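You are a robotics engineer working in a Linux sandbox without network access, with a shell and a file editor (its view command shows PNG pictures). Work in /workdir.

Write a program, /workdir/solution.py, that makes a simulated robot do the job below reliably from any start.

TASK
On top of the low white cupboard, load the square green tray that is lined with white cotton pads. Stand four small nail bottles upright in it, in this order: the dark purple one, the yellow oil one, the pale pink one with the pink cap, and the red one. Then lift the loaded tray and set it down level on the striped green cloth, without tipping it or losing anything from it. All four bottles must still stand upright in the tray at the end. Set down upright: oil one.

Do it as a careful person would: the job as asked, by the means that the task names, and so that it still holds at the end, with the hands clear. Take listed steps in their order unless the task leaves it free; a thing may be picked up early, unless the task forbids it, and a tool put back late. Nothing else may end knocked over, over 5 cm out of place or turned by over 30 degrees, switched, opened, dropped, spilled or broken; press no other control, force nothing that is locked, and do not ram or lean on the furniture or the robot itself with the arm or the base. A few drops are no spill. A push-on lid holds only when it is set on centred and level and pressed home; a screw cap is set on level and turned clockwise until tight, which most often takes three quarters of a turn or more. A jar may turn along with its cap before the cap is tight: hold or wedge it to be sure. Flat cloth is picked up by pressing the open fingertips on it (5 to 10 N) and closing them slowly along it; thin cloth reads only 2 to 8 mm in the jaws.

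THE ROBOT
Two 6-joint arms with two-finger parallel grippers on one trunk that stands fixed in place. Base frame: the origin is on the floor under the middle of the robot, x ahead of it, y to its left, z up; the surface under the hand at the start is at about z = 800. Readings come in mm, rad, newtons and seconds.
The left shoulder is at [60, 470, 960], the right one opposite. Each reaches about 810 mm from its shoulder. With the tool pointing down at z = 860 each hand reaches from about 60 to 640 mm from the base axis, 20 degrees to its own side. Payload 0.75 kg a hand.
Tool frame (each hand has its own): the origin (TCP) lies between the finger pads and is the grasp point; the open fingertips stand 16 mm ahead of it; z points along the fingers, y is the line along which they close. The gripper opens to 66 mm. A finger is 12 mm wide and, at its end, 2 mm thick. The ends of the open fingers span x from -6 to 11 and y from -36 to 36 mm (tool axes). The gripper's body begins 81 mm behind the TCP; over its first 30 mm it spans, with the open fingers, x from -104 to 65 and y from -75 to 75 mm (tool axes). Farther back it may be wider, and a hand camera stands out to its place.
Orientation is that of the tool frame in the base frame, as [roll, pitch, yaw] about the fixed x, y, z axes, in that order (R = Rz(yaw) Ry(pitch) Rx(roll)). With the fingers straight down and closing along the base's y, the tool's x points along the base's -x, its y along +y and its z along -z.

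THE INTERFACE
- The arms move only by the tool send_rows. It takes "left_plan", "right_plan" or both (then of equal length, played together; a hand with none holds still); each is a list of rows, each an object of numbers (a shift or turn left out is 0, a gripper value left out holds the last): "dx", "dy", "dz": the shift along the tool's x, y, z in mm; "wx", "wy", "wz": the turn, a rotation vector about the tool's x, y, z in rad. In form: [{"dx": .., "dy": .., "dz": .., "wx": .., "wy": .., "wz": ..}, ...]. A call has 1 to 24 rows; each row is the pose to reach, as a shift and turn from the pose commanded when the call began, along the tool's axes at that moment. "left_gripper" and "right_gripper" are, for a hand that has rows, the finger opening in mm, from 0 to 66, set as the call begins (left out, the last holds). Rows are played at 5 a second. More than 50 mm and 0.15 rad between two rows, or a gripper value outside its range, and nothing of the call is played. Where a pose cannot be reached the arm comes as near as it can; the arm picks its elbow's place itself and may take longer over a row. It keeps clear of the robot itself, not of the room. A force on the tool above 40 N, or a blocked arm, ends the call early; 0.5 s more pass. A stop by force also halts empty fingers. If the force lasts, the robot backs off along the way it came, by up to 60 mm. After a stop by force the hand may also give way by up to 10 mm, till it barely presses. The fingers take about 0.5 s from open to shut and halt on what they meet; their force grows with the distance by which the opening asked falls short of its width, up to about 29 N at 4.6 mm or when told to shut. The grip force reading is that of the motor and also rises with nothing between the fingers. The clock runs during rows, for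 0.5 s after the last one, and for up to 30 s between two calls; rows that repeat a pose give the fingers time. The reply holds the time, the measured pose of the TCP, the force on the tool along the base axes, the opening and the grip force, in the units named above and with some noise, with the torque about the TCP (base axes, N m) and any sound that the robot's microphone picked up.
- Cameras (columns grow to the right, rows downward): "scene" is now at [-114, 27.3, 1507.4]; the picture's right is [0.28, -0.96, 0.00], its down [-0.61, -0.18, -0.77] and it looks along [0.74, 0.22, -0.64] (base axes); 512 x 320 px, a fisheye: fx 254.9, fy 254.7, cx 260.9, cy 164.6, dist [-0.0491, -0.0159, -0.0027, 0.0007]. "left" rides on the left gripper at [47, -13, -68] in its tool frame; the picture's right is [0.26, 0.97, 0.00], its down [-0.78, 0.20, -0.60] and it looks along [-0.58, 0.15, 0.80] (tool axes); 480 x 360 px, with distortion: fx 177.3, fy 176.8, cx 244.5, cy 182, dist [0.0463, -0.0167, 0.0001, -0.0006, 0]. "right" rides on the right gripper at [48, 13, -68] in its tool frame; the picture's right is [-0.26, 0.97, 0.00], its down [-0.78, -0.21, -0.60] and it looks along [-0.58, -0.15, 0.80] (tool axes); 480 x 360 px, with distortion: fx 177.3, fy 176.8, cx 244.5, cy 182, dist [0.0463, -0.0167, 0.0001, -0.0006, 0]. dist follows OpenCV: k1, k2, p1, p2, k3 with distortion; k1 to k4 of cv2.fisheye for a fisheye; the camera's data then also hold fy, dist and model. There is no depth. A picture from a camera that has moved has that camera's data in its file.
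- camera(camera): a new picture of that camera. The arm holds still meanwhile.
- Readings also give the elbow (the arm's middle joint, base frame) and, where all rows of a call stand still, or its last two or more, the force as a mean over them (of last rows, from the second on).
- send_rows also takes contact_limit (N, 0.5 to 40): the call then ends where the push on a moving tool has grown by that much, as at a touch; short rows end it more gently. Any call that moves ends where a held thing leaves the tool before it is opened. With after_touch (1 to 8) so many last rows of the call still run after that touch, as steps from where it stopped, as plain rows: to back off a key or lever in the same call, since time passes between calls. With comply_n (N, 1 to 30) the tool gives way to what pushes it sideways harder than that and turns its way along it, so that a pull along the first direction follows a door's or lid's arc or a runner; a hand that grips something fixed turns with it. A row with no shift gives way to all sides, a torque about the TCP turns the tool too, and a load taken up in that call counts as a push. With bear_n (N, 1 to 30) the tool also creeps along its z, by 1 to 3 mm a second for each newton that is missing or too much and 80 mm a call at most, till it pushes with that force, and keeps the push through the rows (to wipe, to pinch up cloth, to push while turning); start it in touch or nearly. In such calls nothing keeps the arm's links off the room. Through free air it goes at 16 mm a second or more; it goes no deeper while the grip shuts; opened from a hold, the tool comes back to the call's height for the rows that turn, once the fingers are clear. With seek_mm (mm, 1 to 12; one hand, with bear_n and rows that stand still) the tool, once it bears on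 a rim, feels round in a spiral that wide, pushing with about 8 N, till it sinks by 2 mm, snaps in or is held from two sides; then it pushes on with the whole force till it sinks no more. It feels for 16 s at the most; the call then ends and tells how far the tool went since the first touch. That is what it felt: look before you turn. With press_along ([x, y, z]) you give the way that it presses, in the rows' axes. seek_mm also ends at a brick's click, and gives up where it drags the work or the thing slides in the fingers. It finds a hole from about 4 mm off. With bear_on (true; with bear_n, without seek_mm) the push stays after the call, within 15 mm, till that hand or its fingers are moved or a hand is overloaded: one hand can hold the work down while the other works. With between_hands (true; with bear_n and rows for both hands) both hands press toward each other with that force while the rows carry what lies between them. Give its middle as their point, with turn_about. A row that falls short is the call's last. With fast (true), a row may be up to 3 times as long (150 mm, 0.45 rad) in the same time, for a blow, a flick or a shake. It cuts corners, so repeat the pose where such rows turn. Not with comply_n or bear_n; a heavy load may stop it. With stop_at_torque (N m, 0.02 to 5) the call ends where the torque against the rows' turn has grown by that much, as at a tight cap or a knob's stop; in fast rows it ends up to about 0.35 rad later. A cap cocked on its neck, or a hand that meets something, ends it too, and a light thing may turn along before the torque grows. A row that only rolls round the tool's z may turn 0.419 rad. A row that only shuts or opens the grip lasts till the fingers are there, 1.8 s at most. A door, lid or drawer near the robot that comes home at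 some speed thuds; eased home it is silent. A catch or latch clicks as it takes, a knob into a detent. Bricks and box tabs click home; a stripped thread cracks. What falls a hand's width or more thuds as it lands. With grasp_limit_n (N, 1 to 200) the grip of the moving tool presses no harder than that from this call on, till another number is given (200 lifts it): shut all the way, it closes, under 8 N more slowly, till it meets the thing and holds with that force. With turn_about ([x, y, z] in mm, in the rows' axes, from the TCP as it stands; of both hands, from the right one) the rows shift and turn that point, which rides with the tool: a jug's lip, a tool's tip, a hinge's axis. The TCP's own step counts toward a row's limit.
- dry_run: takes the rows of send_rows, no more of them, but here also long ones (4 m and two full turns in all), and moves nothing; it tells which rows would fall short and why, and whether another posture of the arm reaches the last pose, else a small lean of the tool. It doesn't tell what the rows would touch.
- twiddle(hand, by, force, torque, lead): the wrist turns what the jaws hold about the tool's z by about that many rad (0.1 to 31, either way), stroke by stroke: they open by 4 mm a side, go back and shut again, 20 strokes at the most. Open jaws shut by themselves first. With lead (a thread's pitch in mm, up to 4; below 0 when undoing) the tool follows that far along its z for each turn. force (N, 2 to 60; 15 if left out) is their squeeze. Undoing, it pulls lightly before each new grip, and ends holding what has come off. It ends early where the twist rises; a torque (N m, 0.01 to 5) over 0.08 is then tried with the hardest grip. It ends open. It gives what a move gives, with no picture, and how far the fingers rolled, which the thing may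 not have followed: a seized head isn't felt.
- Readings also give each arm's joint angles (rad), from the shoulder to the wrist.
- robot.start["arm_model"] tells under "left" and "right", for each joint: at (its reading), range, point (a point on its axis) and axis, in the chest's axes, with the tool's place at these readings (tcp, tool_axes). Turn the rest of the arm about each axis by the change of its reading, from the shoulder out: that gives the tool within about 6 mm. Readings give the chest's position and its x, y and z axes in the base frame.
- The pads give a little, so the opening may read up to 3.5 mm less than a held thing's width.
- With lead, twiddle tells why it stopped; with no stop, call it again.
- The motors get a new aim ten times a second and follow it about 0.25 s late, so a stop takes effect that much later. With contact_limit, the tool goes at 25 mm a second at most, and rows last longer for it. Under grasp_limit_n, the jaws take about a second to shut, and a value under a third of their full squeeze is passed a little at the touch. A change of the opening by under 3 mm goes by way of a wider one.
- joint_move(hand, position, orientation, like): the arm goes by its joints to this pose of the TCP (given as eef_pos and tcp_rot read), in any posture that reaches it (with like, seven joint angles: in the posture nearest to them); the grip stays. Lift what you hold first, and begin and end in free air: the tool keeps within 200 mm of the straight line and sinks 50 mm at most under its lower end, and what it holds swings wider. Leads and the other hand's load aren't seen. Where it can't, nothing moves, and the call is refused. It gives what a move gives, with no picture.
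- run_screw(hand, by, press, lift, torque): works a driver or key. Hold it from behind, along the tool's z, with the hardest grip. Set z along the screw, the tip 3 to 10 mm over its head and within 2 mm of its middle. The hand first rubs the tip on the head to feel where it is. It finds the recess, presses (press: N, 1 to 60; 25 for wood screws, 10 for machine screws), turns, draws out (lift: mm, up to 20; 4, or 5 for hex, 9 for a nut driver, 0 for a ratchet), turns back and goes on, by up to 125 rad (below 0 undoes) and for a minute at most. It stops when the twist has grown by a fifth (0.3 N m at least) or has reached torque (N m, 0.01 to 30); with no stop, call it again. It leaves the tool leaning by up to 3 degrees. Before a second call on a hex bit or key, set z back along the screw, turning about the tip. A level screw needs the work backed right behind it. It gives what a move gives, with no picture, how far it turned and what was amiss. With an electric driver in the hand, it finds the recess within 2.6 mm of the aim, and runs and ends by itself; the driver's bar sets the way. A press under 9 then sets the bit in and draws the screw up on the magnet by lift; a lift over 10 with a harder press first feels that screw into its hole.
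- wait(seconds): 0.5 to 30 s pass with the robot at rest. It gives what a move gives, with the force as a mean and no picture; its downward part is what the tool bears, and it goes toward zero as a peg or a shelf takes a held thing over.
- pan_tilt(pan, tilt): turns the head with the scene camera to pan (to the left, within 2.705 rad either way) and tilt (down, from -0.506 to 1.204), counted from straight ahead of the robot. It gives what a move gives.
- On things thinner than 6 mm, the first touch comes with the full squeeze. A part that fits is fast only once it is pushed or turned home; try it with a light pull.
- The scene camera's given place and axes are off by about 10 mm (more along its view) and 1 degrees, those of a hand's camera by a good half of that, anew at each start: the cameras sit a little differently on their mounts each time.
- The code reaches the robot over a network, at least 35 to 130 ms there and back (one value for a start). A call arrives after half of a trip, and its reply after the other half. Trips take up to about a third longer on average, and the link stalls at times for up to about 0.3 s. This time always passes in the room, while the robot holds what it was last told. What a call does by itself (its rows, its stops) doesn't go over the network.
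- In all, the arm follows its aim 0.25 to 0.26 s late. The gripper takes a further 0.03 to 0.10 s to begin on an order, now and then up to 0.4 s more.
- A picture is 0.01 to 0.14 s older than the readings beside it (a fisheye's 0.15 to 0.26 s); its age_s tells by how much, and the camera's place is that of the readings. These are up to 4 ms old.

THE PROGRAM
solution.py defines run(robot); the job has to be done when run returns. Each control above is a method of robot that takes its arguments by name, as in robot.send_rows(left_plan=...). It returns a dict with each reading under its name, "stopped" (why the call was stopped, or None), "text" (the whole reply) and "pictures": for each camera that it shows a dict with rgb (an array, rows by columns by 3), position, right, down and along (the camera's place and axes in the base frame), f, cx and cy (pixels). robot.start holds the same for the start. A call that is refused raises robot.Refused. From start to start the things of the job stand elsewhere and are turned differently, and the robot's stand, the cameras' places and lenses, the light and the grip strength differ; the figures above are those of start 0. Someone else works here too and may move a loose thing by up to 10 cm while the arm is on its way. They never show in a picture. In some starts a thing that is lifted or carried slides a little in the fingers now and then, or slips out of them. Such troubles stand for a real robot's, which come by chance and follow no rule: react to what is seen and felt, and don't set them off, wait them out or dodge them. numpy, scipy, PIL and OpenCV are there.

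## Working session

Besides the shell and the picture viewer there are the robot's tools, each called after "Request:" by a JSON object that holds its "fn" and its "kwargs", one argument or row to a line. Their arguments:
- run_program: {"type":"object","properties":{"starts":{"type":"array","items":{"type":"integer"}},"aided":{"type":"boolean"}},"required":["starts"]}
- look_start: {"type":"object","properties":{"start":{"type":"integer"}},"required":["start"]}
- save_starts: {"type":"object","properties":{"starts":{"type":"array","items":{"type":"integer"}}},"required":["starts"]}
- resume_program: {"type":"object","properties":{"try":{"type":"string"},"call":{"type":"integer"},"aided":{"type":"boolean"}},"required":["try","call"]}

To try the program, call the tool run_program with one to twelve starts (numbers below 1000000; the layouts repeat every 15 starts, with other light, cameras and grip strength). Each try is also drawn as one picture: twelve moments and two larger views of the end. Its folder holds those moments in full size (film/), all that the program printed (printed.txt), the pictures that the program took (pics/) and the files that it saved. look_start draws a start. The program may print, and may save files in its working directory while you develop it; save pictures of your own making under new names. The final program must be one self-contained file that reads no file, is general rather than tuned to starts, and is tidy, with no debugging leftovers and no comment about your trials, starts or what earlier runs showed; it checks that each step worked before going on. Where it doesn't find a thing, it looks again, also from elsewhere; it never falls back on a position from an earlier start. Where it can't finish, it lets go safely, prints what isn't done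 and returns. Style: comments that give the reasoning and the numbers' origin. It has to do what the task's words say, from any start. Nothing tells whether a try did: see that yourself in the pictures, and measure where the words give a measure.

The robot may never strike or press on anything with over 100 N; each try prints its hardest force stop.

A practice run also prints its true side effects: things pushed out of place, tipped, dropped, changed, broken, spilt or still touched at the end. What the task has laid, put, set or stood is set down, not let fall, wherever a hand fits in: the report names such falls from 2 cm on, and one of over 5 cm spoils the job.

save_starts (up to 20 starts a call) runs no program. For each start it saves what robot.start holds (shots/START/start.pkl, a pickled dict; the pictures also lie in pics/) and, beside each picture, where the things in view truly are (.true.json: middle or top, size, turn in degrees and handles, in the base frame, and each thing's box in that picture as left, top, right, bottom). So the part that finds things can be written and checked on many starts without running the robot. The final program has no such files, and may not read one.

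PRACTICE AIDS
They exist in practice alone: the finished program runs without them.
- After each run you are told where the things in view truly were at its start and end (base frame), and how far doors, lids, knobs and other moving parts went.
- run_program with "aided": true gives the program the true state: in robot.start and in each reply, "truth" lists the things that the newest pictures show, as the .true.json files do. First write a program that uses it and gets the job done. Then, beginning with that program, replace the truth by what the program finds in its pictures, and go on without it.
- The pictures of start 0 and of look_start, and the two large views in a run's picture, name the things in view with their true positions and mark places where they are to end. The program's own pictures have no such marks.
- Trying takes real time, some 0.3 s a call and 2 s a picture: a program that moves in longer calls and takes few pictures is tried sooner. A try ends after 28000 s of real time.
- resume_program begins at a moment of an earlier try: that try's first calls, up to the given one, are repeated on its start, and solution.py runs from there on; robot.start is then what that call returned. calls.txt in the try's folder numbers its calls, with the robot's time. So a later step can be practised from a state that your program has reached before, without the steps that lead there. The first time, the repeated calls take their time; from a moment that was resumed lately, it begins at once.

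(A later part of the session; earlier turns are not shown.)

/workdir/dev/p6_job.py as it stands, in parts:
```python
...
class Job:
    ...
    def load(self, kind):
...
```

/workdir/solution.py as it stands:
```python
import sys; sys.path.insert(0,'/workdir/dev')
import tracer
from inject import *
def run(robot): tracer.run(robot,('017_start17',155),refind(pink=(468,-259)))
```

```bash
cd /workdir/dev; sed -n 331,660p p6_job.py; cat tracer.py; cat mk.sh inject.py
```

```text
        return self.in_hand()

    def choose_spot(self):
        """The held bottle's place in the tray, in the tray's frame."""
        spots = tray_spots(self.tray, self.wall)
        placed = [self.bottles[k] for k in ORDER if k != self.held.kind and self.loaded(k)]
        for bottle in placed:
            spots.pop(int(np.argmin([apart(s, bottle.foot) for s in spots])))
        waiting = [b for b in map(self.bottles.get, ORDER) if b not in placed]
        return (plan_spots(self.hand.chain, waiting, spots, placed) - self.tray[0]) @ self.tray[1]

    def standing_on(self, spot):
        """The hand's pose at which the held bottle stands on spot."""
        plan = plan_place(self.hand.chain, self.held, self.hand.pose()[1], spot, self.others(self.held.kind))
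        if plan is None:
            raise Mishap('the place for the %s bottle is out of reach' % self.held.kind)
        return plan[1:]

    def carry(self, spot):
        """Brings the held bottle over spot: low and round the others, and over them only where there is no such way.
        It goes in short legs, since a bottle that has slid down would push the tray along."""
        hand = self.hand
        for _ in range(6):
            if self.too_low() > 5:
                self.lift()
                continue
            p, R = self.standing_on(spot)
            over = np.r_[p[:2], p[2] - spot[2] + self.table + CARRY]
            way = plan_carry(hand.chain, self.held, hand.pose(), (over, R), self.others(self.held.kind))
            if way is None:
                self.hop(over, R)
            for pose in way or [(over, R)]:
                hand.move(*pose, step=10)
                if abs(hand.width - self.held_width) > 0.15:
                    self.in_hand()
                if self.too_low() > 7:
                    break
            else:
                return
        raise Mishap('the %s bottle keeps sliding in the fingers' % self.held.kind)

    def hop(self, p, R):
        """Takes the held bottle over the pose p, R, at the least height at which nothing is in its way."""
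        hand, others = self.hand, self.others(self.held.kind)
        points, way = np.vstack([HAND[OPEN_PLACE], self.held.points()]), hand.sweep(p, R, 16)
        for lift in range(20, 130, 10):
            clouds = [place + lift * UP + points @ axes.T for place, axes in way]
            if min(min(room(c, others), c[:, 2].min() - self.table - TRAY_HIGH) for c in clouds) > ROOM:
                break
        hand.move(hand.pose()[0] + lift * UP, step=8, within=4)
        hand.follow([(place + lift * UP, axes) for place, axes in way])

    def put_down(self, p, R, width=OPEN_PLACE):
        """Lowers the held bottle till it rests, with the hand at p, R, and lets go of it."""
        hand = self.hand
        hand.move(p + 9 * UP, R, step=6, within=2)
        hand.move(p - 1.0 * UP, R, step=4, free=False)
        if hand.pose()[0][2] > p[2] + 2:
            hand.move(p - 3.0 * UP, R, step=4, free=False)
        hand.hold(4, grip=width)
        self.bottles[self.held.kind] = self.held.placed(p, R)
        self.held = None

    def set_down(self, p, R):
        self.put_down(p, R)
        p, R = self.hand.pose()
        self.hand.follow(self.hand.line(p + 30 * UP, R, 10) + [self.hover(p, R)])

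    def load(self, kind):
        hand = self.hand
        self.pick(kind)
        view = self.lift()
        if grip_height(self.held) > SHORT_HOLD:
            self.home = None
            raise Mishap('the %s bottle has slid to the end of its cap' % kind)
        self.see_tray([view, self.watcher.look()])
        place = self.choose_spot()
        for _ in range(4):
            spot = self.tray[0] + self.tray[1] @ place
            self.carry(spot)
            if not self.see_tray([self.in_hand(), self.watcher.look()]):
                raise Mishap('the tray is not under the %s bottle' % kind)
            if apart(spot, self.tray[0] + self.tray[1] @ place) < 6:
                break
        else:
            raise Mishap('the tray does not stay where it is')
        spot = self.tray[0] + self.tray[1] @ place
        self.set_down(*self.standing_on(spot))
        view = hand.look()
        bottle, agree = fit_cap([view], self.bottles[kind], (6, 6, 1.5, 0.03, 0.03, 0.01))
        if agree:
            self.bottles[kind] = bottle
        else:
            self.find_bottle(kind, [view, self.watcher.look()])
        if not self.loaded(kind):
            raise Mishap('the %s bottle does not stand in the tray' % kind)
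        self.stood, self.carried = self.stood + 1, False

    # A fallen bottle

    def take_fallen(self, kind, width, p, R):
        """Comes down along the fingers to the grasp p, R, corrects it by a close look, and grips."""
        hand, was = self.hand, self.bottles[kind]
        near = p - 28 * R[:, 2]
        self.go(np.r_[near[:2], max(near[2], self.clear_height(R))], R, width)
        hand.move(near, R, step=10, within=2)
        bottle, agree = fit_cap([hand.look()], was, (6, 6, 1, 0.02, 0.02, 0.08))
        if not agree:
            bottle = was
        p = p + (bottle.at(50.0) - was.at(50.0)) * [1, 1, 0]
        hand.move(p, R, step=6, within=2.5)
        self.grip(bottle)
        self.home = None

    def fetch(self, kind):
        """Lays a fallen bottle where there is room to stand it up: across the arm, which can then swing the hand from side to side."""
        hand, bottle, others = self.hand, self.bottles[kind], self.others(kind)
        beds = []
        for bench, swing in product(self.benches, np.radians([90, -90, 65, -65, 115, -115])):
            axis = heading(bearing(bench - hand.chain.shoulder) + swing)
            bed = Bottle(kind, self.ground(bench) + BODY_RADIUS * UP, axis)
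            if all(plan_raise(hand, bed.varied(0, a * UP), others, self.tray) for a in (-0.15, 0.15)):
                beds.append(bed)
        plan = plan_fetch(hand, bottle, beds, others, self.tray, self.ground(bottle.foot)[2] + 2, self.back)
        if plan is None:
            raise Mishap('the fallen %s bottle cannot be got at' % kind)
        width, grasp, (p, R) = plan
        self.take_fallen(kind, width, *grasp)
        self.hop(p, R)
        self.put_down(p, R, width)
        hand.move(p - 28 * R[:, 2], R, step=8)
        self.rise()
        self.find_bottle(kind, [self.watcher.look()])

    def right_up(self, kind):
        hand = self.hand
        way = plan_raise(hand, self.bottles[kind], self.others(kind), self.tray)
        if way is None:
            self.fetch(kind)
            way = plan_raise(hand, self.bottles[kind], self.others(kind), self.tray)
        if way is None:
            raise Mishap('the fallen %s bottle has rolled away' % kind)
        self.take_fallen(kind, OPEN_PICK, *way[0])
        hand.follow(way[1:])
        self.in_hand()
        p, R = hand.pose()
        foot, R = self.ground(self.held.placed(p, R).foot), levelling(R @ self.held.axis, UP) @ R
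        self.set_down(foot - R @ self.held.foot, R)
        self.find_bottle(kind, [hand.look()])
        if self.bottles[kind].tilt() > FALLEN_TILT:
            raise Mishap('the %s bottle has fallen again' % kind)

    # The tray

    def wall_grip(self, bottles):
        plan = plan_tray(self.hand, self.tray, self.cloth, bottles)
        if plan is None:
            raise Mishap('the tray or the cloth is out of reach')
        return plan

    def pinch(self):
        """Takes the tray by a wall."""
        hand = self.hand
        wall, p, R, _ = self.wall_grip(list(self.bottles.values()))
        was = self.tray[0]
        p[2] += self.ground(p)[2] - was[2]       # the tray may lie across the cloth's edge
        self.go(p + 105 * UP, R, 0)
        self.empty_squeeze = hand.squeeze
        self.watch(was)
        hand.move(p + 105 * UP, R, within=2, grip=OPEN_WALL)
        hand.move(p + 60 * UP, R, step=10, within=2)
        if not self.see_tray([hand.look(), self.watcher.look()]) or apart(was, self.tray[0]) > 5:
            raise Mishap('the tray is not under the hand')
        hand.move(p + 18 * UP, R, step=10, within=1.2)
        hand.move(p + 4 * UP, R, step=5, free=False)
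        hand.hold(3, grip=6)
        hand.move(p - 3 * UP, R, step=3, free=False)
        if hand.pose()[0][2] > p[2] + 2:
            hand.move(p - 6 * UP, R, step=3, free=False)
        if hand.pose()[0][2] > p[2] + 5:
            raise Mishap('the fingers do not get down beside the wall')
        hand.hold(5, grip=0)
        if not self.pinching():
            hand.hold(3, grip=4.5)
            raise Mishap('the fingers missed the wall')
        p, R = hand.pose()
        middle = (self.tray[0] - p) @ R
        middle[1] = np.sign(middle[1]) * WALL        # the fingers have drawn the wall between them
        self.pinched = middle, R.T @ turn(-SAG * np.cross(UP, self.tray[1] @ SIDES[wall])) @ self.tray[1]

    def pinching(self):
        """The 3 mm wall sinks into the pads and reads 0.2 to 0.7 mm, but it raises the squeeze by a quarter."""
        return self.hand.width > 0.25 or self.hand.squeeze > 1.1 * self.empty_squeeze

    def hanging(self):
        """The pose of the pinched tray."""
        p, R = self.hand.pose()
        return p + R @ self.pinched[0], R @ self.pinched[1]

    def holding_tray_at(self, p, yaw):
        """The hand's pose at which the pinched tray is level at p."""
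        R = yawed(yaw) @ self.pinched[1].T
        return p - R @ self.pinched[0], R

    def tray_in_hand(self):
        """Sees whether the tray has turned in the fingers. From so far off a turn under LEAST_SAG may be the picture's error."""
        if not self.pinching():
            raise Mishap('the tray has slipped out')
        (p, R), tray = self.hand.pose(), self.hanging()
        fit = TrayFit([self.watch(tray[0])], *tray, spread=(2, 2, 2, 0.1, 0.1, 0.05), pivot=p + R @ FINGER_END,
                      ground=CLOTH_GREEN if self.off_cloth(tray[0]) < CLOTH_HALF + TRAY_HALF else 1)
        self.fit = fit
        if not fit.good:
            raise Mishap('the tray is not to be seen in the fingers')
        if np.linalg.norm(turn_of(fit.R @ tray[1].T)) > LEAST_SAG:
            self.pinched = (fit.p - p) @ R, R.T @ fit.R
        if abs(self.pinched[1][2, 2]) < np.cos(MOST_SAG):
            raise Mishap('the tray sags in the fingers')

    def carry_tray(self):
        hand = self.hand
        self.survey()
        if self.stood < len(ORDER):
            return
        yaw = bearing(self.tray[1][:, 0]) + self.wall_grip(list(self.bottles.values()))[3]
        self.pinch()
        hand.move(hand.pose()[0] + TRAY_LIFT * UP, step=5, free=False, within=4)
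        for _ in range(8):
            self.tray_in_hand()
            p, R = self.hanging()
            left = apart(p, self.cloth[0])
            if left < 8:
                break
            part, now = 1 / np.ceil(left / TRAY_LEG), bearing(R[:, 0])
            goal = np.r_[(p + part * (self.cloth[0] - p))[:2], self.table + TRAY_LIFT]
            hand.move(*self.holding_tray_at(goal, now + part * wrap(yaw - now)), step=10, free=False)
        self.put_tray_down()
        self.carried = True
        self.survey()

    def put_tray_down(self):
        """Lowers the tray, level, till it rests; then the fingers go straight up between the bottles."""
        hand, (p, R) = self.hand, self.hanging()
        tray = self.ground(p), yawed(bearing(R[:, 0]))
        rest = max(self.ground(corner)[2] for corner in corners(tray))
        p, R = self.holding_tray_at(np.r_[p[:2], rest], bearing(R[:, 0]))
        hand.move(p + 10 * UP, R, step=5, free=False)
        hand.move(p - 1 * UP, R, step=3, free=False)
        if hand.pose()[0][2] > p[2] + 2.5:
            hand.move(p - 4 * UP, R, step=3, free=False)
        self.take_tray((self.ground(self.hanging()[0]), tray[1]))
        self.pinched = None
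        # The inner fingertip stands on the cotton pads and would ruck them up under the bottles:
        # it opens just enough to free the 3 mm wall, and further only once it is off them.
        hand.hold(4, grip=4.5)
        p, R = hand.pose()
        hand.move(p + 6 * UP, R, step=3, free=False)
        hand.hold(3, grip=9)
        hand.move(p + 25 * UP, R, step=6)
        hand.move(p + 110 * UP, levelling(R[:, 2], -UP) @ R, step=10)

    # The whole

    def free_hand(self):
        """After a mishap: puts down what the hand still holds, and takes it up out of the way."""
        hand = self.hand
        if self.held and self.holding() and self.home is not None:
            home, self.home = self.home, None
            self.carry(home)
            self.set_down(*self.standing_on(home))
        if self.pinched and self.pinching():
            self.put_tray_down()
        elif self.pinched:
            p, R = self.hanging()
            self.take_tray((self.ground(p), yawed(bearing(R[:, 0]))))
            self.pinched = None
        if self.held:
            p, R = hand.pose()
            bottle = self.held.placed(p, R)
            p = p + (self.ground(bottle.foot)[2] - bottle.points()[:, 2].min()) * UP
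            if self.holding():
                self.put_down(p, R, OPEN_PICK)
            else:
                hand.hold(3, grip=OPEN_PLACE)
                self.bottles[bottle.kind], self.held = self.held.placed(p, R), None
        self.rise()

    def rise(self):
        p, R = self.hand.pose()
        if p[2] < self.clear_height(R):
            self.hand.move(np.r_[p[:2], self.clear_height(R)], step=10)

    def finished(self):
        return self.ready and self.stood == len(ORDER) and self.carried and self.delivered()

    def do(self):
        mishaps = 0
        while mishaps < 5:
            try:
                if self.upset:
                    self.free_hand()
                    if self.ready:
                        self.survey()
                    self.upset = False
                if self.finished():
                    return True
                fallen = [k for k, b in self.bottles.items() if b.tilt() > FALLEN_TILT]
                if not self.ready:
                    self.get_ready()
                elif fallen:
                    self.right_up(fallen[0])
                elif self.stood < len(ORDER):
                    self.load(ORDER[self.stood])
                else:
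                    self.carry_tray()
            except Mishap as mishap:
                print('Trying again: %s.' % mishap)
                self.upset, mishaps = True, mishaps + 1
        return False
"""dev wrapper: prints what Job does next to the truth"""
from p6_job import *
import p6_job,pickle,traceback
from spy import Spy
N=dict(purple='plum polish bottle',oil='cuticle oil bottle',pink='pink gel bottle',red='red polish bottle',tray='cotton pad tray',cloth='small terry cloth')
def f(x):
    if isinstance(x,np.ndarray): return '('+','.join('%.1f'%v for v in x)+')'
    return '%.1f'%x if isinstance(x,(float,np.floating)) else str(x)
LOG=open('trace.txt','w')
def say(*a): LOG.write(' '.join(map(f,a))+'\n');LOG.flush()
def foot(t,k):
    return np.array(t['centre'])-[0,0,23 if k in ORDER else 6 if k=='tray' else 3]
def snap(job):
    return pickle.dumps(({h.side:{k:v for k,v in h.__dict__.items() if k not in('robot','reply')} for h in(job.hand,job.watcher)},{k:v for k,v in job.__dict__.items() if k not in('hand','watcher','fit') and not callable(v)}))
def restore(job,robot,path,call):
    S=pickle.load(open(path,'rb'));H,k=pickle.loads(S[call])
    for h in(job.hand,job.watcher):h.__dict__.update(H[h.side])
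    job.__dict__.update(k)
def run(robot,resume=None,todo=None):
    robot=Spy(robot);T=robot.T;S={}
    if resume:
        robot.start=pickle.load(open(f'/workdir/runs/{resume[0]}/log.pkl','rb'))[0]
    job=Job(robot)
    if resume: restore(job,robot,f'/workdir/runs/{resume[0]}/snaps.pkl',resume[1])
    def tr(k):
        t=T.get(N[k]);return '' if not t else f"true {f(foot(t,k))} tilt {t.get('tilt')} yaw {t.get('yaw')}"
    def wrapm(name,after):
        m=getattr(job,name,None)
        if m is None:return
        def g(*a,**k):
            try:r=m(*a,**k)
            except Mishap as e:
                if not hasattr(e,'said'):say(len(robot.log),name,'MISHAP',str(e)[:200]);e.said=1
                raise
            S[len(robot.log)]=snap(job)
            if after:say(len(robot.log),'%.0fs'%job.hand.reply['clock'],name,*after(r,*a))
            return r
        setattr(job,name,g)
    def err(k,p): return p-foot(T[N[k]],k)-(job.table-800)*UP if N[k] in T else p
    def world():
        h=job.held;p,R=job.hand.pose();b=Bottle(h.kind,p+R@h.foot,R@h.axis);return [h.kind,'tool',h.foot,'err',err(h.kind,b.foot),'tilt',np.degrees(b.tilt()),tr(h.kind),'w',job.hand.width]
    def every():return ['tray',err('tray',job.tray[0]),'cloth',err('cloth',job.cloth[0])]+[err(k,job.bottles[k].foot) for k in ORDER]
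    wrapm('get_ready',lambda r:['miss',job.miss,job.nf,'z',job.table]+every()+[np.degrees(job.hand.offset)])
    wrapm('survey',lambda r:every()+[job.stood,job.delivered(),tr('tray')])
    wrapm('pick',lambda r,k:world());wrapm('in_hand',lambda r:world())
    wrapm('load',lambda r,k:[k,'in tray',(job.bottles[k].foot-job.tray[0])@job.tray[1],'err',err(k,job.bottles[k].foot),tr(k),'tray',err('tray',job.tray[0]),tr('tray')])
    wrapm('pinch',lambda r,*a:['tip',job.hand.pose()[0]+job.hand.pose()[1]@FINGER_END-job.table*UP,job.hand.width,job.hand.force,tr('tray')])
    wrapm('tray_in_hand',lambda r,*a:['tip',job.hand.pose()[0]+job.hand.pose()[1]@FINGER_END-job.table*UP,job.hand.width,tr('tray'),[T[N[k]]['tilt'] for k in ORDER if N[k] in T]]+[job.fit.good,err('tray',job.fit.p),np.degrees(np.cross(UP,job.fit.R[:,2]))])
    wrapm('free_hand',lambda r:[]);wrapm('carry_tray',None);wrapm('set_down',None);wrapm('carry',None);wrapm('right_up',lambda r,k:[k,tr(k)]);wrapm('fetch',lambda r,k:[k,job.bottles[k].at(23),job.bottles[k].axis*100,tr(k)]);wrapm('take_fallen',lambda r,*a:world());wrapm('put_down',None)
    try: say('RESULT',todo(job) if todo else job.do())
    except Exception as e:
        say(traceback.format_exc());print(repr(e))
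    for i,(n,a,r) in enumerate(robot.log):
        if r.get('stopped'):say('STOP',i+1,r['stopped'][:150])
    open('state.pkl','wb').write(snap(job));pickle.dump(S,open('snaps.pkl','wb'))
    robot.save()
#!/bin/bash
# mk.sh run call 'todo expr'
cat > /workdir/solution.py <<X
import sys; sys.path.insert(0,'/workdir/dev')
import tracer
from inject import *
def run(robot): tracer.run(robot,('$1',$2),$3)
X
from p6_job import *
def drop_on_wall(side,along,off):
    """drops the held bottle with its axis off mm outside the wall that faces side (base frame)"""
    def todo(job):
        fix(job);n=max(SIDES@job.tray[1].T,key=lambda n:n@side)
        job.carry(job.tray[0]+n*(WALL+off)+along*np.cross(UP,n)+2*UP)
        job.hand.hold(6,grip=50)
        job.upset=True
        return job.do()
    return todo
def drop_tray(part):
    def todo(job):
        hand=job.hand;fix(job);job.empty_squeeze=job.empty_squeeze or .78*hand.reply["right_finger_force"]
        hand.move(hand.pose()[0]+TRAY_LIFT*UP,step=5,free=False,within=4)
        p,R=job.hanging()
        if part:hand.move(hand.pose()[0]+part*(job.cloth[0]-p)*[1,1,0],step=10,free=False)
        hand.hold(3,grip=5);hand.hold(3,grip=0)
        job.upset=True
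        return job.do()
    return todo
def fix(job):
    if job.front is None: job.front=job.cloth[0][0]-130
    if len(job.benches)==1: job.benches=np.linspace(job.cloth[0],job.benches[0],7)
def refind(**was):
    def todo(job):
        fix(job)
        for k,p in was.items(): job.bottles[k]=Bottle(k,np.r_[p,job.table+5])
        job.upset=True
        return job.do()
    return todo
```

```bash
cd /workdir/dev; ./mk.sh 018_start17 148 'drop_tray(0.55)'; cat ../solution.py
```

```text
import sys; sys.path.insert(0,'/workdir/dev')
import tracer
from inject import *
def run(robot): tracer.run(robot,('018_start17',148),drop_tray(0.55))
```

Request:
{"fn": "resume_program", "kwargs": {
  "try": "runs/018_start17",
  "call": 148,
  "aided": true
}}

```text
start 17: the program ran to its end; ended at 658 s after 172 calls; force stops 0; side effects: red polish tipped; plum polish tipped; pink gel tipped; cuticle oil tipped; picture: runs/022_start17/film.png
truly, at the start (base frame, mm): plum polish bottle middle [545.0, -90.0, 823.0], turned -90.0 degrees; pad tray top [411.0, -8.0, 804.0], turned -90.0 degrees; cuticle oil bottle middle [545.0, 10.0, 823.0], turned -90.0 degrees; pink gel bottle middle [500.0, 100.0, 823.0], turned -90.0 degrees; red polish bottle middle [390.0, 110.0, 823.0], turned -90.0 degrees; cotton pad tray middle [411.0, -8.0, 806.0], turned -90.0 degrees; small terry cloth middle [427.0, -252.0, 803.0], its own corners [[328.0, -148.0, 803.0], [322.0, -346.0, 803.0], [521.0, -352.0, 803.0], [527.0, -155.0, 803.0]], 100% lying open; spray bottle trigger middle [363.0, 310.0, 1025.0], turned to -0.0 degrees (shut 0.0, open 20.0); red polish brush middle [390.0, 110.0, 841.0], turned -90.0 degrees; spray bottle middle [400.0, 310.0,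 935.0], turned 0.0 degrees; pink gel brush middle [500.0, 100.0, 841.0], turned -90.0 degrees; cotton pad middle [386.0, -42.0, 802.0], its own corners [[360.0, -13.0, 802.0], [361.0, -64.0, 802.0], [411.0, -70.0, 802.0], [410.0, -19.0, 802.0]], 100% lying open; cotton pad middle [385.0, 18.0, 802.0], its own corners [[361.0, 48.0, 802.0], [359.0, -2.0, 802.0], [409.0, -11.0, 802.0], [410.0, 39.0, 802.0]], 100% lying open; cotton pad middle [446.0, -41.0, 802.0], its own corners [[417.0, -15.0, 802.0], [423.0, -65.0, 802.0], [474.0, -66.0, 802.0], [468.0, -16.0, 802.0]], 100% lying open; plum polish brush middle [545.0, -90.0, 841.0], turned -90.0 degrees; cotton pad middle [445.0, 19.0, 802.0], its own corners [[418.0, 46.0, 802.0], [422.0, -4.0, 802.0], [472.0, -8.0, 802.0], [469.0, 43.0, 802.0]], 100% lying open
truly, at the end (base frame, mm): plum polish bottle middle [383.0, -227.0, 819.0], turned 100.0 degrees; pad tray top [419.0, -137.0, 808.0], turned -86.0 degrees; cuticle oil bottle middle [345.0, -240.0, 819.0], turned 41.0 degrees; pink gel bottle middle [458.0, -226.0, 818.0], turned 17.0 degrees; red polish bottle middle [498.0, -221.0, 819.0], turned -134.0 degrees; cotton pad tray middle [419.0, -137.0, 810.0], turned -86.0 degrees; small terry cloth middle [429.0, -254.0, 803.0], its own corners [[329.0, -149.0, 803.0], [323.0, -346.0, 803.0], [521.0, -355.0, 803.0], [528.0, -158.0, 803.0]], 100% lying open; cuticle oil brush middle [357.0, -252.0, 818.0], turned 41.0 degrees; plum polish brush middle [400.0, -232.0, 817.0], turned 100.0 degrees; cotton pad middle [386.0, -189.0, 812.0], its own corners [[359.0, -171.0, 806.0], [368.0, -203.0, 806.0], [412.0, -198.0, 807.0], [404.0, -167.0, 808.0]], 83% lying open; cotton pad middle [380.0, -172.0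, 814.0], its own corners [[344.0, -163.0, 819.0], [374.0, -201.0, 818.0], [417.0, -180.0, 809.0], [385.0, -141.0, 806.0]], 100% lying open; pink gel brush middle [461.0, -243.0, 817.0], turned 17.0 degrees; cotton pad middle [446.0, -159.0, 809.0], its own corners [[408.0, -156.0, 807.0], [443.0, -192.0, 807.0], [484.0, -163.0, 808.0], [449.0, -127.0, 806.0]], 100% lying open; cotton pad middle [452.0, -163.0, 807.0], its own corners [[422.0, -138.0, 806.0], [430.0, -188.0, 806.0], [481.0, -186.0, 806.0], [472.0, -137.0, 806.0]], 100% lying open; red polish brush middle [511.0, -232.0, 817.0], turned -134.0 degrees; spray bottle middle [400.0, 310.0, 935.0], turned 0.0 degrees
truly, parts that move: spray bottle trigger turns from 0 (shut) to 20 (open) degrees: -0 at the start, -0 to -0 on the way, -0 at the end; body lotion pump bottle pump slides from 0 (shut) to 13 (open) mm: -0 at the start, -0 to -0 on the way, -0 at the end
Trying again: the fallen purple bottle cannot be got at.
Trying again: the fallen purple bottle cannot be got at.
Trying again: the fallen purple bottle cannot be got at.
Trying again: the fallen purple bottle cannot be got at.
Trying again: the fallen purple bottle cannot be got at.
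```

```bash
cd /workdir; cat runs/022_start17/trace.txt | cut -c1-260; cat dev/calls.py; head -30 runs/022_start17/calls.txt
```

```text
13 299s free_hand
62 414s survey tray (5.0,-0.4,-4.0) cloth (3.0,-1.0,0.0) (-16.0,7.9,19.3) (-11.7,16.0,22.1) (1.0,22.0,24.8) (-11.7,14.7,17.8) 0 False true (419.0,-137.0,804.0) tilt 3 yaw -86.0
62 fetch MISHAP the fallen purple bottle cannot be got at
62 414s free_hand
93 484s survey tray (5.2,-0.0,-4.0) cloth (3.0,-1.0,0.0) (-15.8,8.6,21.7) (-11.8,15.9,22.0) (1.9,21.3,24.2) (-9.5,16.4,17.2) 0 False true (419.0,-137.0,804.0) tilt 3 yaw -86.0
93 fetch MISHAP the fallen purple bottle cannot be got at
93 484s free_hand
120 544s survey tray (5.1,-0.0,-4.0) cloth (3.0,-1.0,0.0) (-16.3,8.6,22.3) (-11.7,15.9,22.0) (2.2,21.5,23.7) (-8.9,17.2,16.5) 0 False true (419.0,-137.0,804.0) tilt 3 yaw -86.0
120 fetch MISHAP the fallen purple bottle cannot be got at
120 544s free_hand
145 599s survey tray (5.1,-0.3,-4.0) cloth (3.0,-1.0,0.0) (-16.4,8.5,22.3) (-12.4,17.0,23.4) (1.9,21.3,23.4) (-8.7,17.3,15.9) 0 False true (419.0,-137.0,804.0) tilt 3 yaw -86.0
145 fetch MISHAP the fallen purple bottle cannot be got at
145 599s free_hand
172 658s survey tray (4.9,-0.2,-4.0) cloth (3.0,-1.0,0.0) (-16.2,8.4,22.2) (-11.8,15.8,23.3) (2.0,21.2,22.8) (-8.2,17.3,15.4) 0 False true (419.0,-137.0,804.0) tilt 3 yaw -86.0
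172 fetch MISHAP the fallen purple bottle cannot be got at
RESULT False
import pickle,sys,numpy as np
st,L=pickle.load(open(f'/workdir/runs/{sys.argv[1]}/log.pkl','rb'));names=sys.argv[4:]
for i in range(int(sys.argv[2]),min(int(sys.argv[3]),len(L))+1):
    n,a,r=L[i-1];t=r.get('truth') or [];t=t['things'] if isinstance(t,dict) else t
    tt=[(x['name'].split()[0],[int(v) for v in x['centre']],x.get('tilt')) for x in t if any(k in x['name'] for k in names) and 'brush' not in x['name']]
    if 'right_plan' in a:
        P=a['right_plan'];print(i,len(P),'rows',np.round([P[-1][k] for k in('dx','dy','dz')]),r['clock'],r['right_eef_pos'],r['right_force'],r['right_grip_width'],r['right_finger_force'],(r['stopped'] or '')[:60],*tt)
    else: print(i,n,a.get('camera','left'),*tt)
1 5.5 s send_rows
2 7.5 s send_rows
3 8.8 s send_rows
4 8.9 s camera
5 10.3 s send_rows
6 10.4 s camera
7 11.9 s send_rows
8 12.0 s camera
9 13.8 s send_rows
10 13.9 s camera
11 14.0 s camera
12 18.4 s send_rows
13 18.5 s camera
14 20.7 s send_rows
15 20.8 s camera
16 24.2 s send_rows
17 24.3 s camera
18 29.7 s send_rows
19 31.1 s send_rows
20 31.1 s camera
21 36.6 s send_rows
22 38.3 s send_rows
23 38.4 s camera
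24 43.8 s send_rows
25 45.0 s send_rows
26 45.1 s camera
27 45.2 s camera
28 50.1 s send_rows
29 50.2 s camera
30 53.4 s send_rows
```

View /workdir/runs/022_start17/film.png

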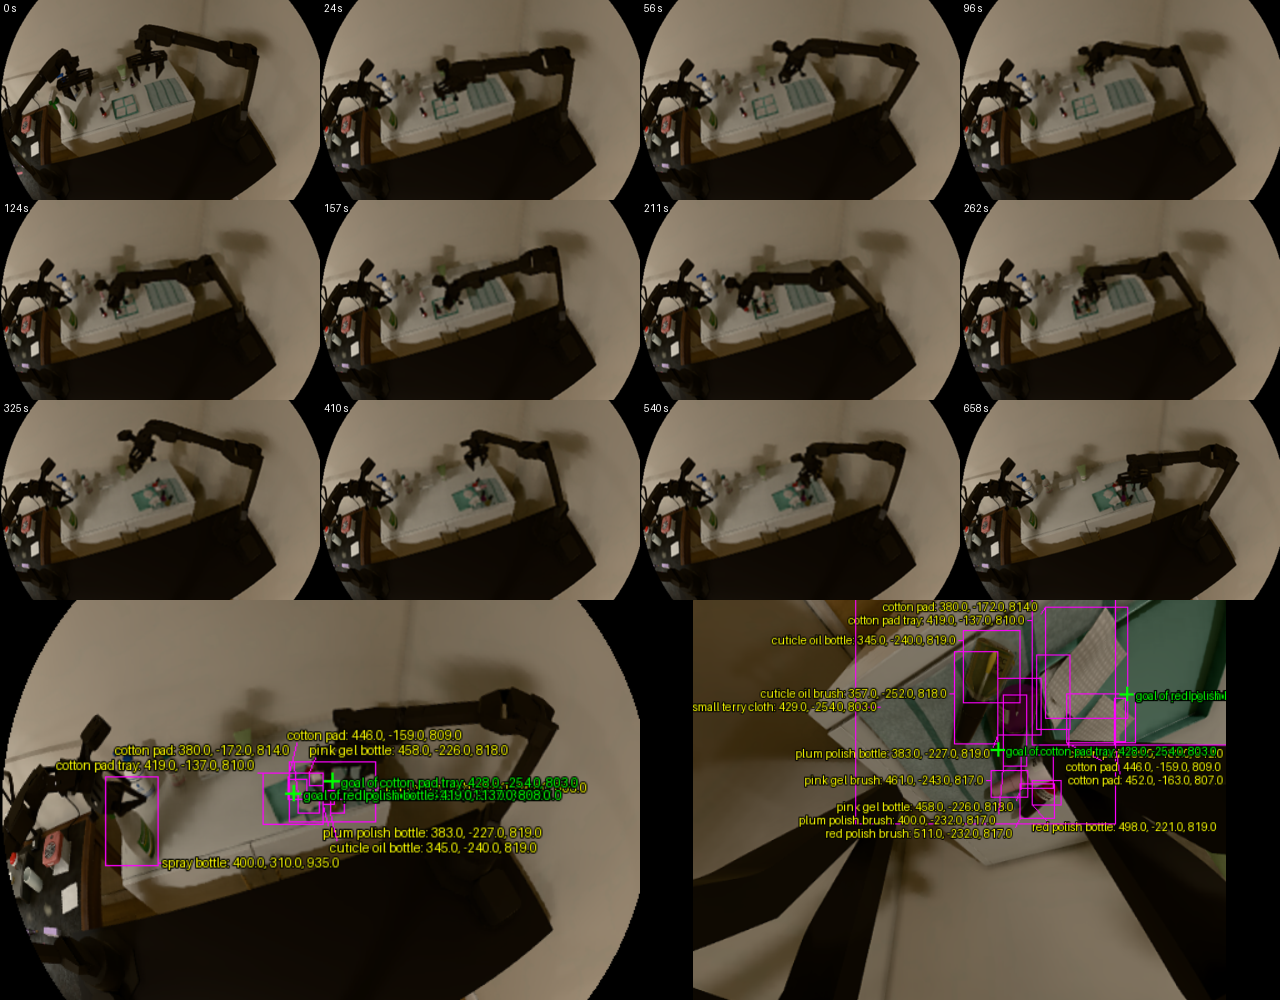

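```bash
cd /workdir/dev; python3 calls.py 022_start17 1 14 'pad tray' plum red | cut -c1-330; python3 - <<'E'
import pickle
st,L=pickle.load(open('/workdir/runs/018_start17/log.pkl','rb'))
for i in range(138,152):
    n,a,r=L[i-1]
    if 'right_plan' in a: print(i,a.get('right_gripper'),r['right_grip_width'],r['right_finger_force'])
E
```

```text
138 None 13.1 0.0
141 None 13.1 0.1
142 None 13.1 0.0
143 None 13.1 0.0
144 None 13.1 0.2
145 None 13.1 0.0
146 6.0 6.3 0.0
147 None 6.3 0.1
148 0.0 0.4 32.6
149 None 0.4 33.2
150 None 0.4 32.0Traceback (most recent call last):
  File "/workdir/dev/calls.py", line 5, in <module>
    tt=[(x['name'].split()[0],[int(v) for v in x['centre']],x.get('tilt')) for x in t if any(k in x['name'] for k in names) and 'brush' not in x['name']]
                                               ~^^^^^^^^^^
KeyError: 'centre'
```

```bash
cd /workdir/dev; python3 calls.py 022_start17 1 14 'cotton pad tray' plum red | cut -c1-330
```

```text
1 15 rows [ -1.  -0. -36.] 270.5 [413.7, -73.3, 845.8] [0.1, 0.0, -3.0] 0.4 32.6  ('plum', [379, 27, 853], 1) ('red', [442, 29, 853], 1) ('cotton', [409, -8, 834], 1)
2 24 rows [  -6. -136.    1.] 275.9 [422.9, -205.5, 845.2] [14.7, 12.5, -6.3] 0.4 32.8  ('plum', [388, -105, 852], 1) ('red', [451, -103, 851], 1) ('cotton', [418, -140, 833], 1)
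3 2 rows [1. 0. 7.] 276.9 [423.2, -205.4, 845.1] [6.7, 6.2, -2.2] 0.4 32.7  ('plum', [389, -105, 852], 1) ('red', [451, -103, 851], 1) ('cotton', [419, -140, 833], 1)
4 3 rows [0. 0. 0.] 278.2 [423.3, -205.3, 845.2] [0.0, 0.0, -3.4] 4.8 0.0  ('plum', [384, -93, 826], 4) ('red', [450, -94, 826], 4) ('cotton', [418, -140, 810], 3)
5 3 rows [0. 0. 0.] 279.6 [423.3, -205.2, 845.4] [1.7, 0.6, -3.3] 0.0 25.7  ('plum', [384, -93, 826], 4) ('red', [450, -94, 826], 4) ('cotton', [418, -140, 810], 3)
6 8 rows [ 0.  2. 13.] 281.8 [423.5, -203.8, 833.5] [11.0, 8.5, 0.1] 0.0 25.8  ('plum', [384, -93, 826], 4) ('red', [450, -94, 826], 3) ('cotton', [418, -140, 809], 3)
7 11 rows [ 0.  0. 11.] 284.6 [424.7, -203.1, 829.2] [5.5, 3.0, 8.3] 0.0 25.6  ('plum', [385, -94, 830], 1) ('red', [451, -95, 830], 1) ('cotton', [419, -139, 810], 1)
8 10 rows [0. 0. 3.] 287.3 [425.6, -202.0, 825.5] [3.1, 1.4, 4.2] 0.0 25.3  ('plum', [382, -218, 820], 99) ('red', [483, -204, 832], 114) ('cotton', [421, -160, 860], 56)
9 4 rows [0. 0. 0.] 288.9 [424.8, -202.5, 825.0] [2.1, 1.6, 1.1] 4.0 0.1  ('plum', [383, -227, 819], 96) ('red', [498, -222, 819], 96) ('cotton', [419, -137, 810], 3)
10 8 rows [ -2.   2. -12.] 291.1 [424.6, -201.6, 830.1] [0.2, 0.2, -2.5] 4.0 0.1  ('plum', [383, -227, 819], 96) ('red', [498, -221, 819], 94) ('cotton', [419, -137, 810], 3)
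11 3 rows [0. 0. 0.] 292.3 [424.6, -201.5, 830.2] [1.8, 0.5, -2.4] 8.0 0.1  ('plum', [383, -227, 819], 96) ('red', [498, -221, 819], 94) ('cotton', [419, -137, 810], 3)
12 10 rows [ -1.  -0. -19.] 294.8 [424.0, -202.0, 850.4] [-7.5, -6.4, -2.8] 8.0 0.0  ('plum', [383, -227, 819], 96) ('red', [498, -221, 819], 94) ('cotton', [419, -137, 810], 3)
13 18 rows [ -3.  -1. -85.] 299.0 [426.0, -202.5, 935.4] [5.9, 3.6, 0.5] 8.0 0.1  ('plum', [383, -227, 819], 96) ('red', [498, -221, 819], 94) ('cotton', [419, -137, 810], 3)
14 send_rows left ('plum', [383, -227, 819], 96) ('red', [498, -221, 819], 94) ('cotton', [419, -137, 810], 3)
```

```bash
cd /workdir/dev; sed -i 's/job.empty_squeeze=job.empty_squeeze or .78\*hand.reply\["right_finger_force"\]/job.empty_squeeze=job.empty_squeeze or 25.7/' inject.py; grep -n empty_squeeze inject.py
```

```text
13:        hand=job.hand;fix(job);job.empty_squeeze=job.empty_squeeze or 25.7
```

Request:
{"fn": "resume_program", "kwargs": {
  "try": "runs/018_start17",
  "call": 148,
  "aided": true
}}

```text
start 17: the program ran to its end; ended at 537 s after 133 calls; force stops 0; side effects: none; picture: runs/023_start17/film.png
truly, at the start (base frame, mm): plum polish bottle middle [545.0, -90.0, 823.0], turned -90.0 degrees; pad tray top [411.0, -8.0, 804.0], turned -90.0 degrees; cuticle oil bottle middle [545.0, 10.0, 823.0], turned -90.0 degrees; pink gel bottle middle [500.0, 100.0, 823.0], turned -90.0 degrees; red polish bottle middle [390.0, 110.0, 823.0], turned -90.0 degrees; cotton pad tray middle [411.0, -8.0, 806.0], turned -90.0 degrees; small terry cloth middle [427.0, -252.0, 803.0], its own corners [[328.0, -148.0, 803.0], [322.0, -346.0, 803.0], [521.0, -352.0, 803.0], [527.0, -155.0, 803.0]], 100%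 lying open; spray bottle trigger middle [363.0, 310.0, 1025.0], turned to -0.0 degrees (shut 0.0, open 20.0); red polish brush middle [390.0, 110.0, 841.0], turned -90.0 degrees; spray bottle middle [400.0, 310.0, 935.0], turned 0.0 degrees; pink gel brush middle [500.0, 100.0, 841.0], turned -90.0 degrees; cotton pad middle [386.0, -42.0, 802.0], its own corners [[360.0, -13.0, 802.0], [361.0, -64.0, 802.0], [411.0, -70.0, 802.0], [410.0, -19.0, 802.0]], 100% lying open; cotton pad middle [385.0, 18.0, 802.0], its own corners [[361.0, 48.0, 802.0], [359.0, -2.0, 802.0], [409.0, -11.0, 802.0], [410.0, 39.0, 802.0]], 100% lying open; cotton pad middle [446.0, -41.0, 802.0], its own corners [[417.0, -15.0, 802.0], [423.0, -65.0, 802.0], [474.0, -66.0, 802.0], [468.0, -16.0, 802.0]], 100% lying open; plum polish brush middle [545.0, -90.0, 841.0], turned -90.0 degrees; cotton pad middle [445.0, 19.0, 802.0], its own corners [[418.0, 46.0, 802.0], [422.0, -4.0, 802.0], [472.0, -8.0, 802.0], [469.0, 43.0, 802.0]], 100% lying open
truly, at the end (base frame, mm): plum polish bottle middle [386.0, -198.0, 830.0], turned -78.0 degrees; pad tray top [422.0, -242.0, 809.0], turned -89.0 degrees; cuticle oil bottle middle [387.0, -263.0, 830.0], turned -82.0 degrees; pink gel bottle middle [467.0, -256.0, 830.0], turned -67.0 degrees; red polish bottle middle [456.0, -201.0, 830.0], turned -84.0 degrees; cotton pad tray middle [422.0, -242.0, 811.0], turned -89.0 degrees; small terry cloth middle [430.0, -253.0, 803.0], its own corners [[328.0, -151.0, 803.0], [327.0, -348.0, 803.0], [525.0, -351.0, 803.0], [526.0, -154.0, 803.0]], 100% lying open; cuticle oil brush middle [387.0, -263.0, 848.0], turned -82.0 degrees; plum polish brush middle [386.0, -198.0, 848.0], turned -78.0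 degrees; red polish brush middle [456.0, -201.0, 848.0], turned -84.0 degrees; pink gel brush middle [467.0, -255.0, 848.0], turned -67.0 degrees; spray bottle middle [400.0, 310.0, 935.0], turned 0.0 degrees; cotton pad middle [397.0, -218.0, 807.0], its own corners [[372.0, -188.0, 807.0], [370.0, -239.0, 807.0], [420.0, -248.0, 807.0], [422.0, -197.0, 807.0]], 100% lying open; cotton pad middle [402.0, -280.0, 807.0], its own corners [[373.0, -255.0, 807.0], [380.0, -305.0, 807.0], [431.0, -304.0, 807.0], [422.0, -255.0, 807.0]], 100% lying open; cotton pad middle [457.0, -277.0, 807.0], its own corners [[427.0, -255.0, 807.0], [436.0, -302.0, 807.0], [486.0, -301.0, 807.0], [477.0, -252.0, 807.0]], 100% lying open; cotton pad middle [455.0, -213.0, 807.0], its own corners [[427.0, -188.0, 807.0], [433.0, -238.0, 807.0], [484.0, -239.0, 807.0], [478.0, -189.0, 807.0]], 100% lying open
truly, parts that move: spray bottle trigger turns from 0 (shut) to 20 (open) degrees: -0 at the start, -0 to -0 on the way, -0 at the end
Trying again: the tray sags in the fingers.
Trying again: the tray is not under the hand.
```

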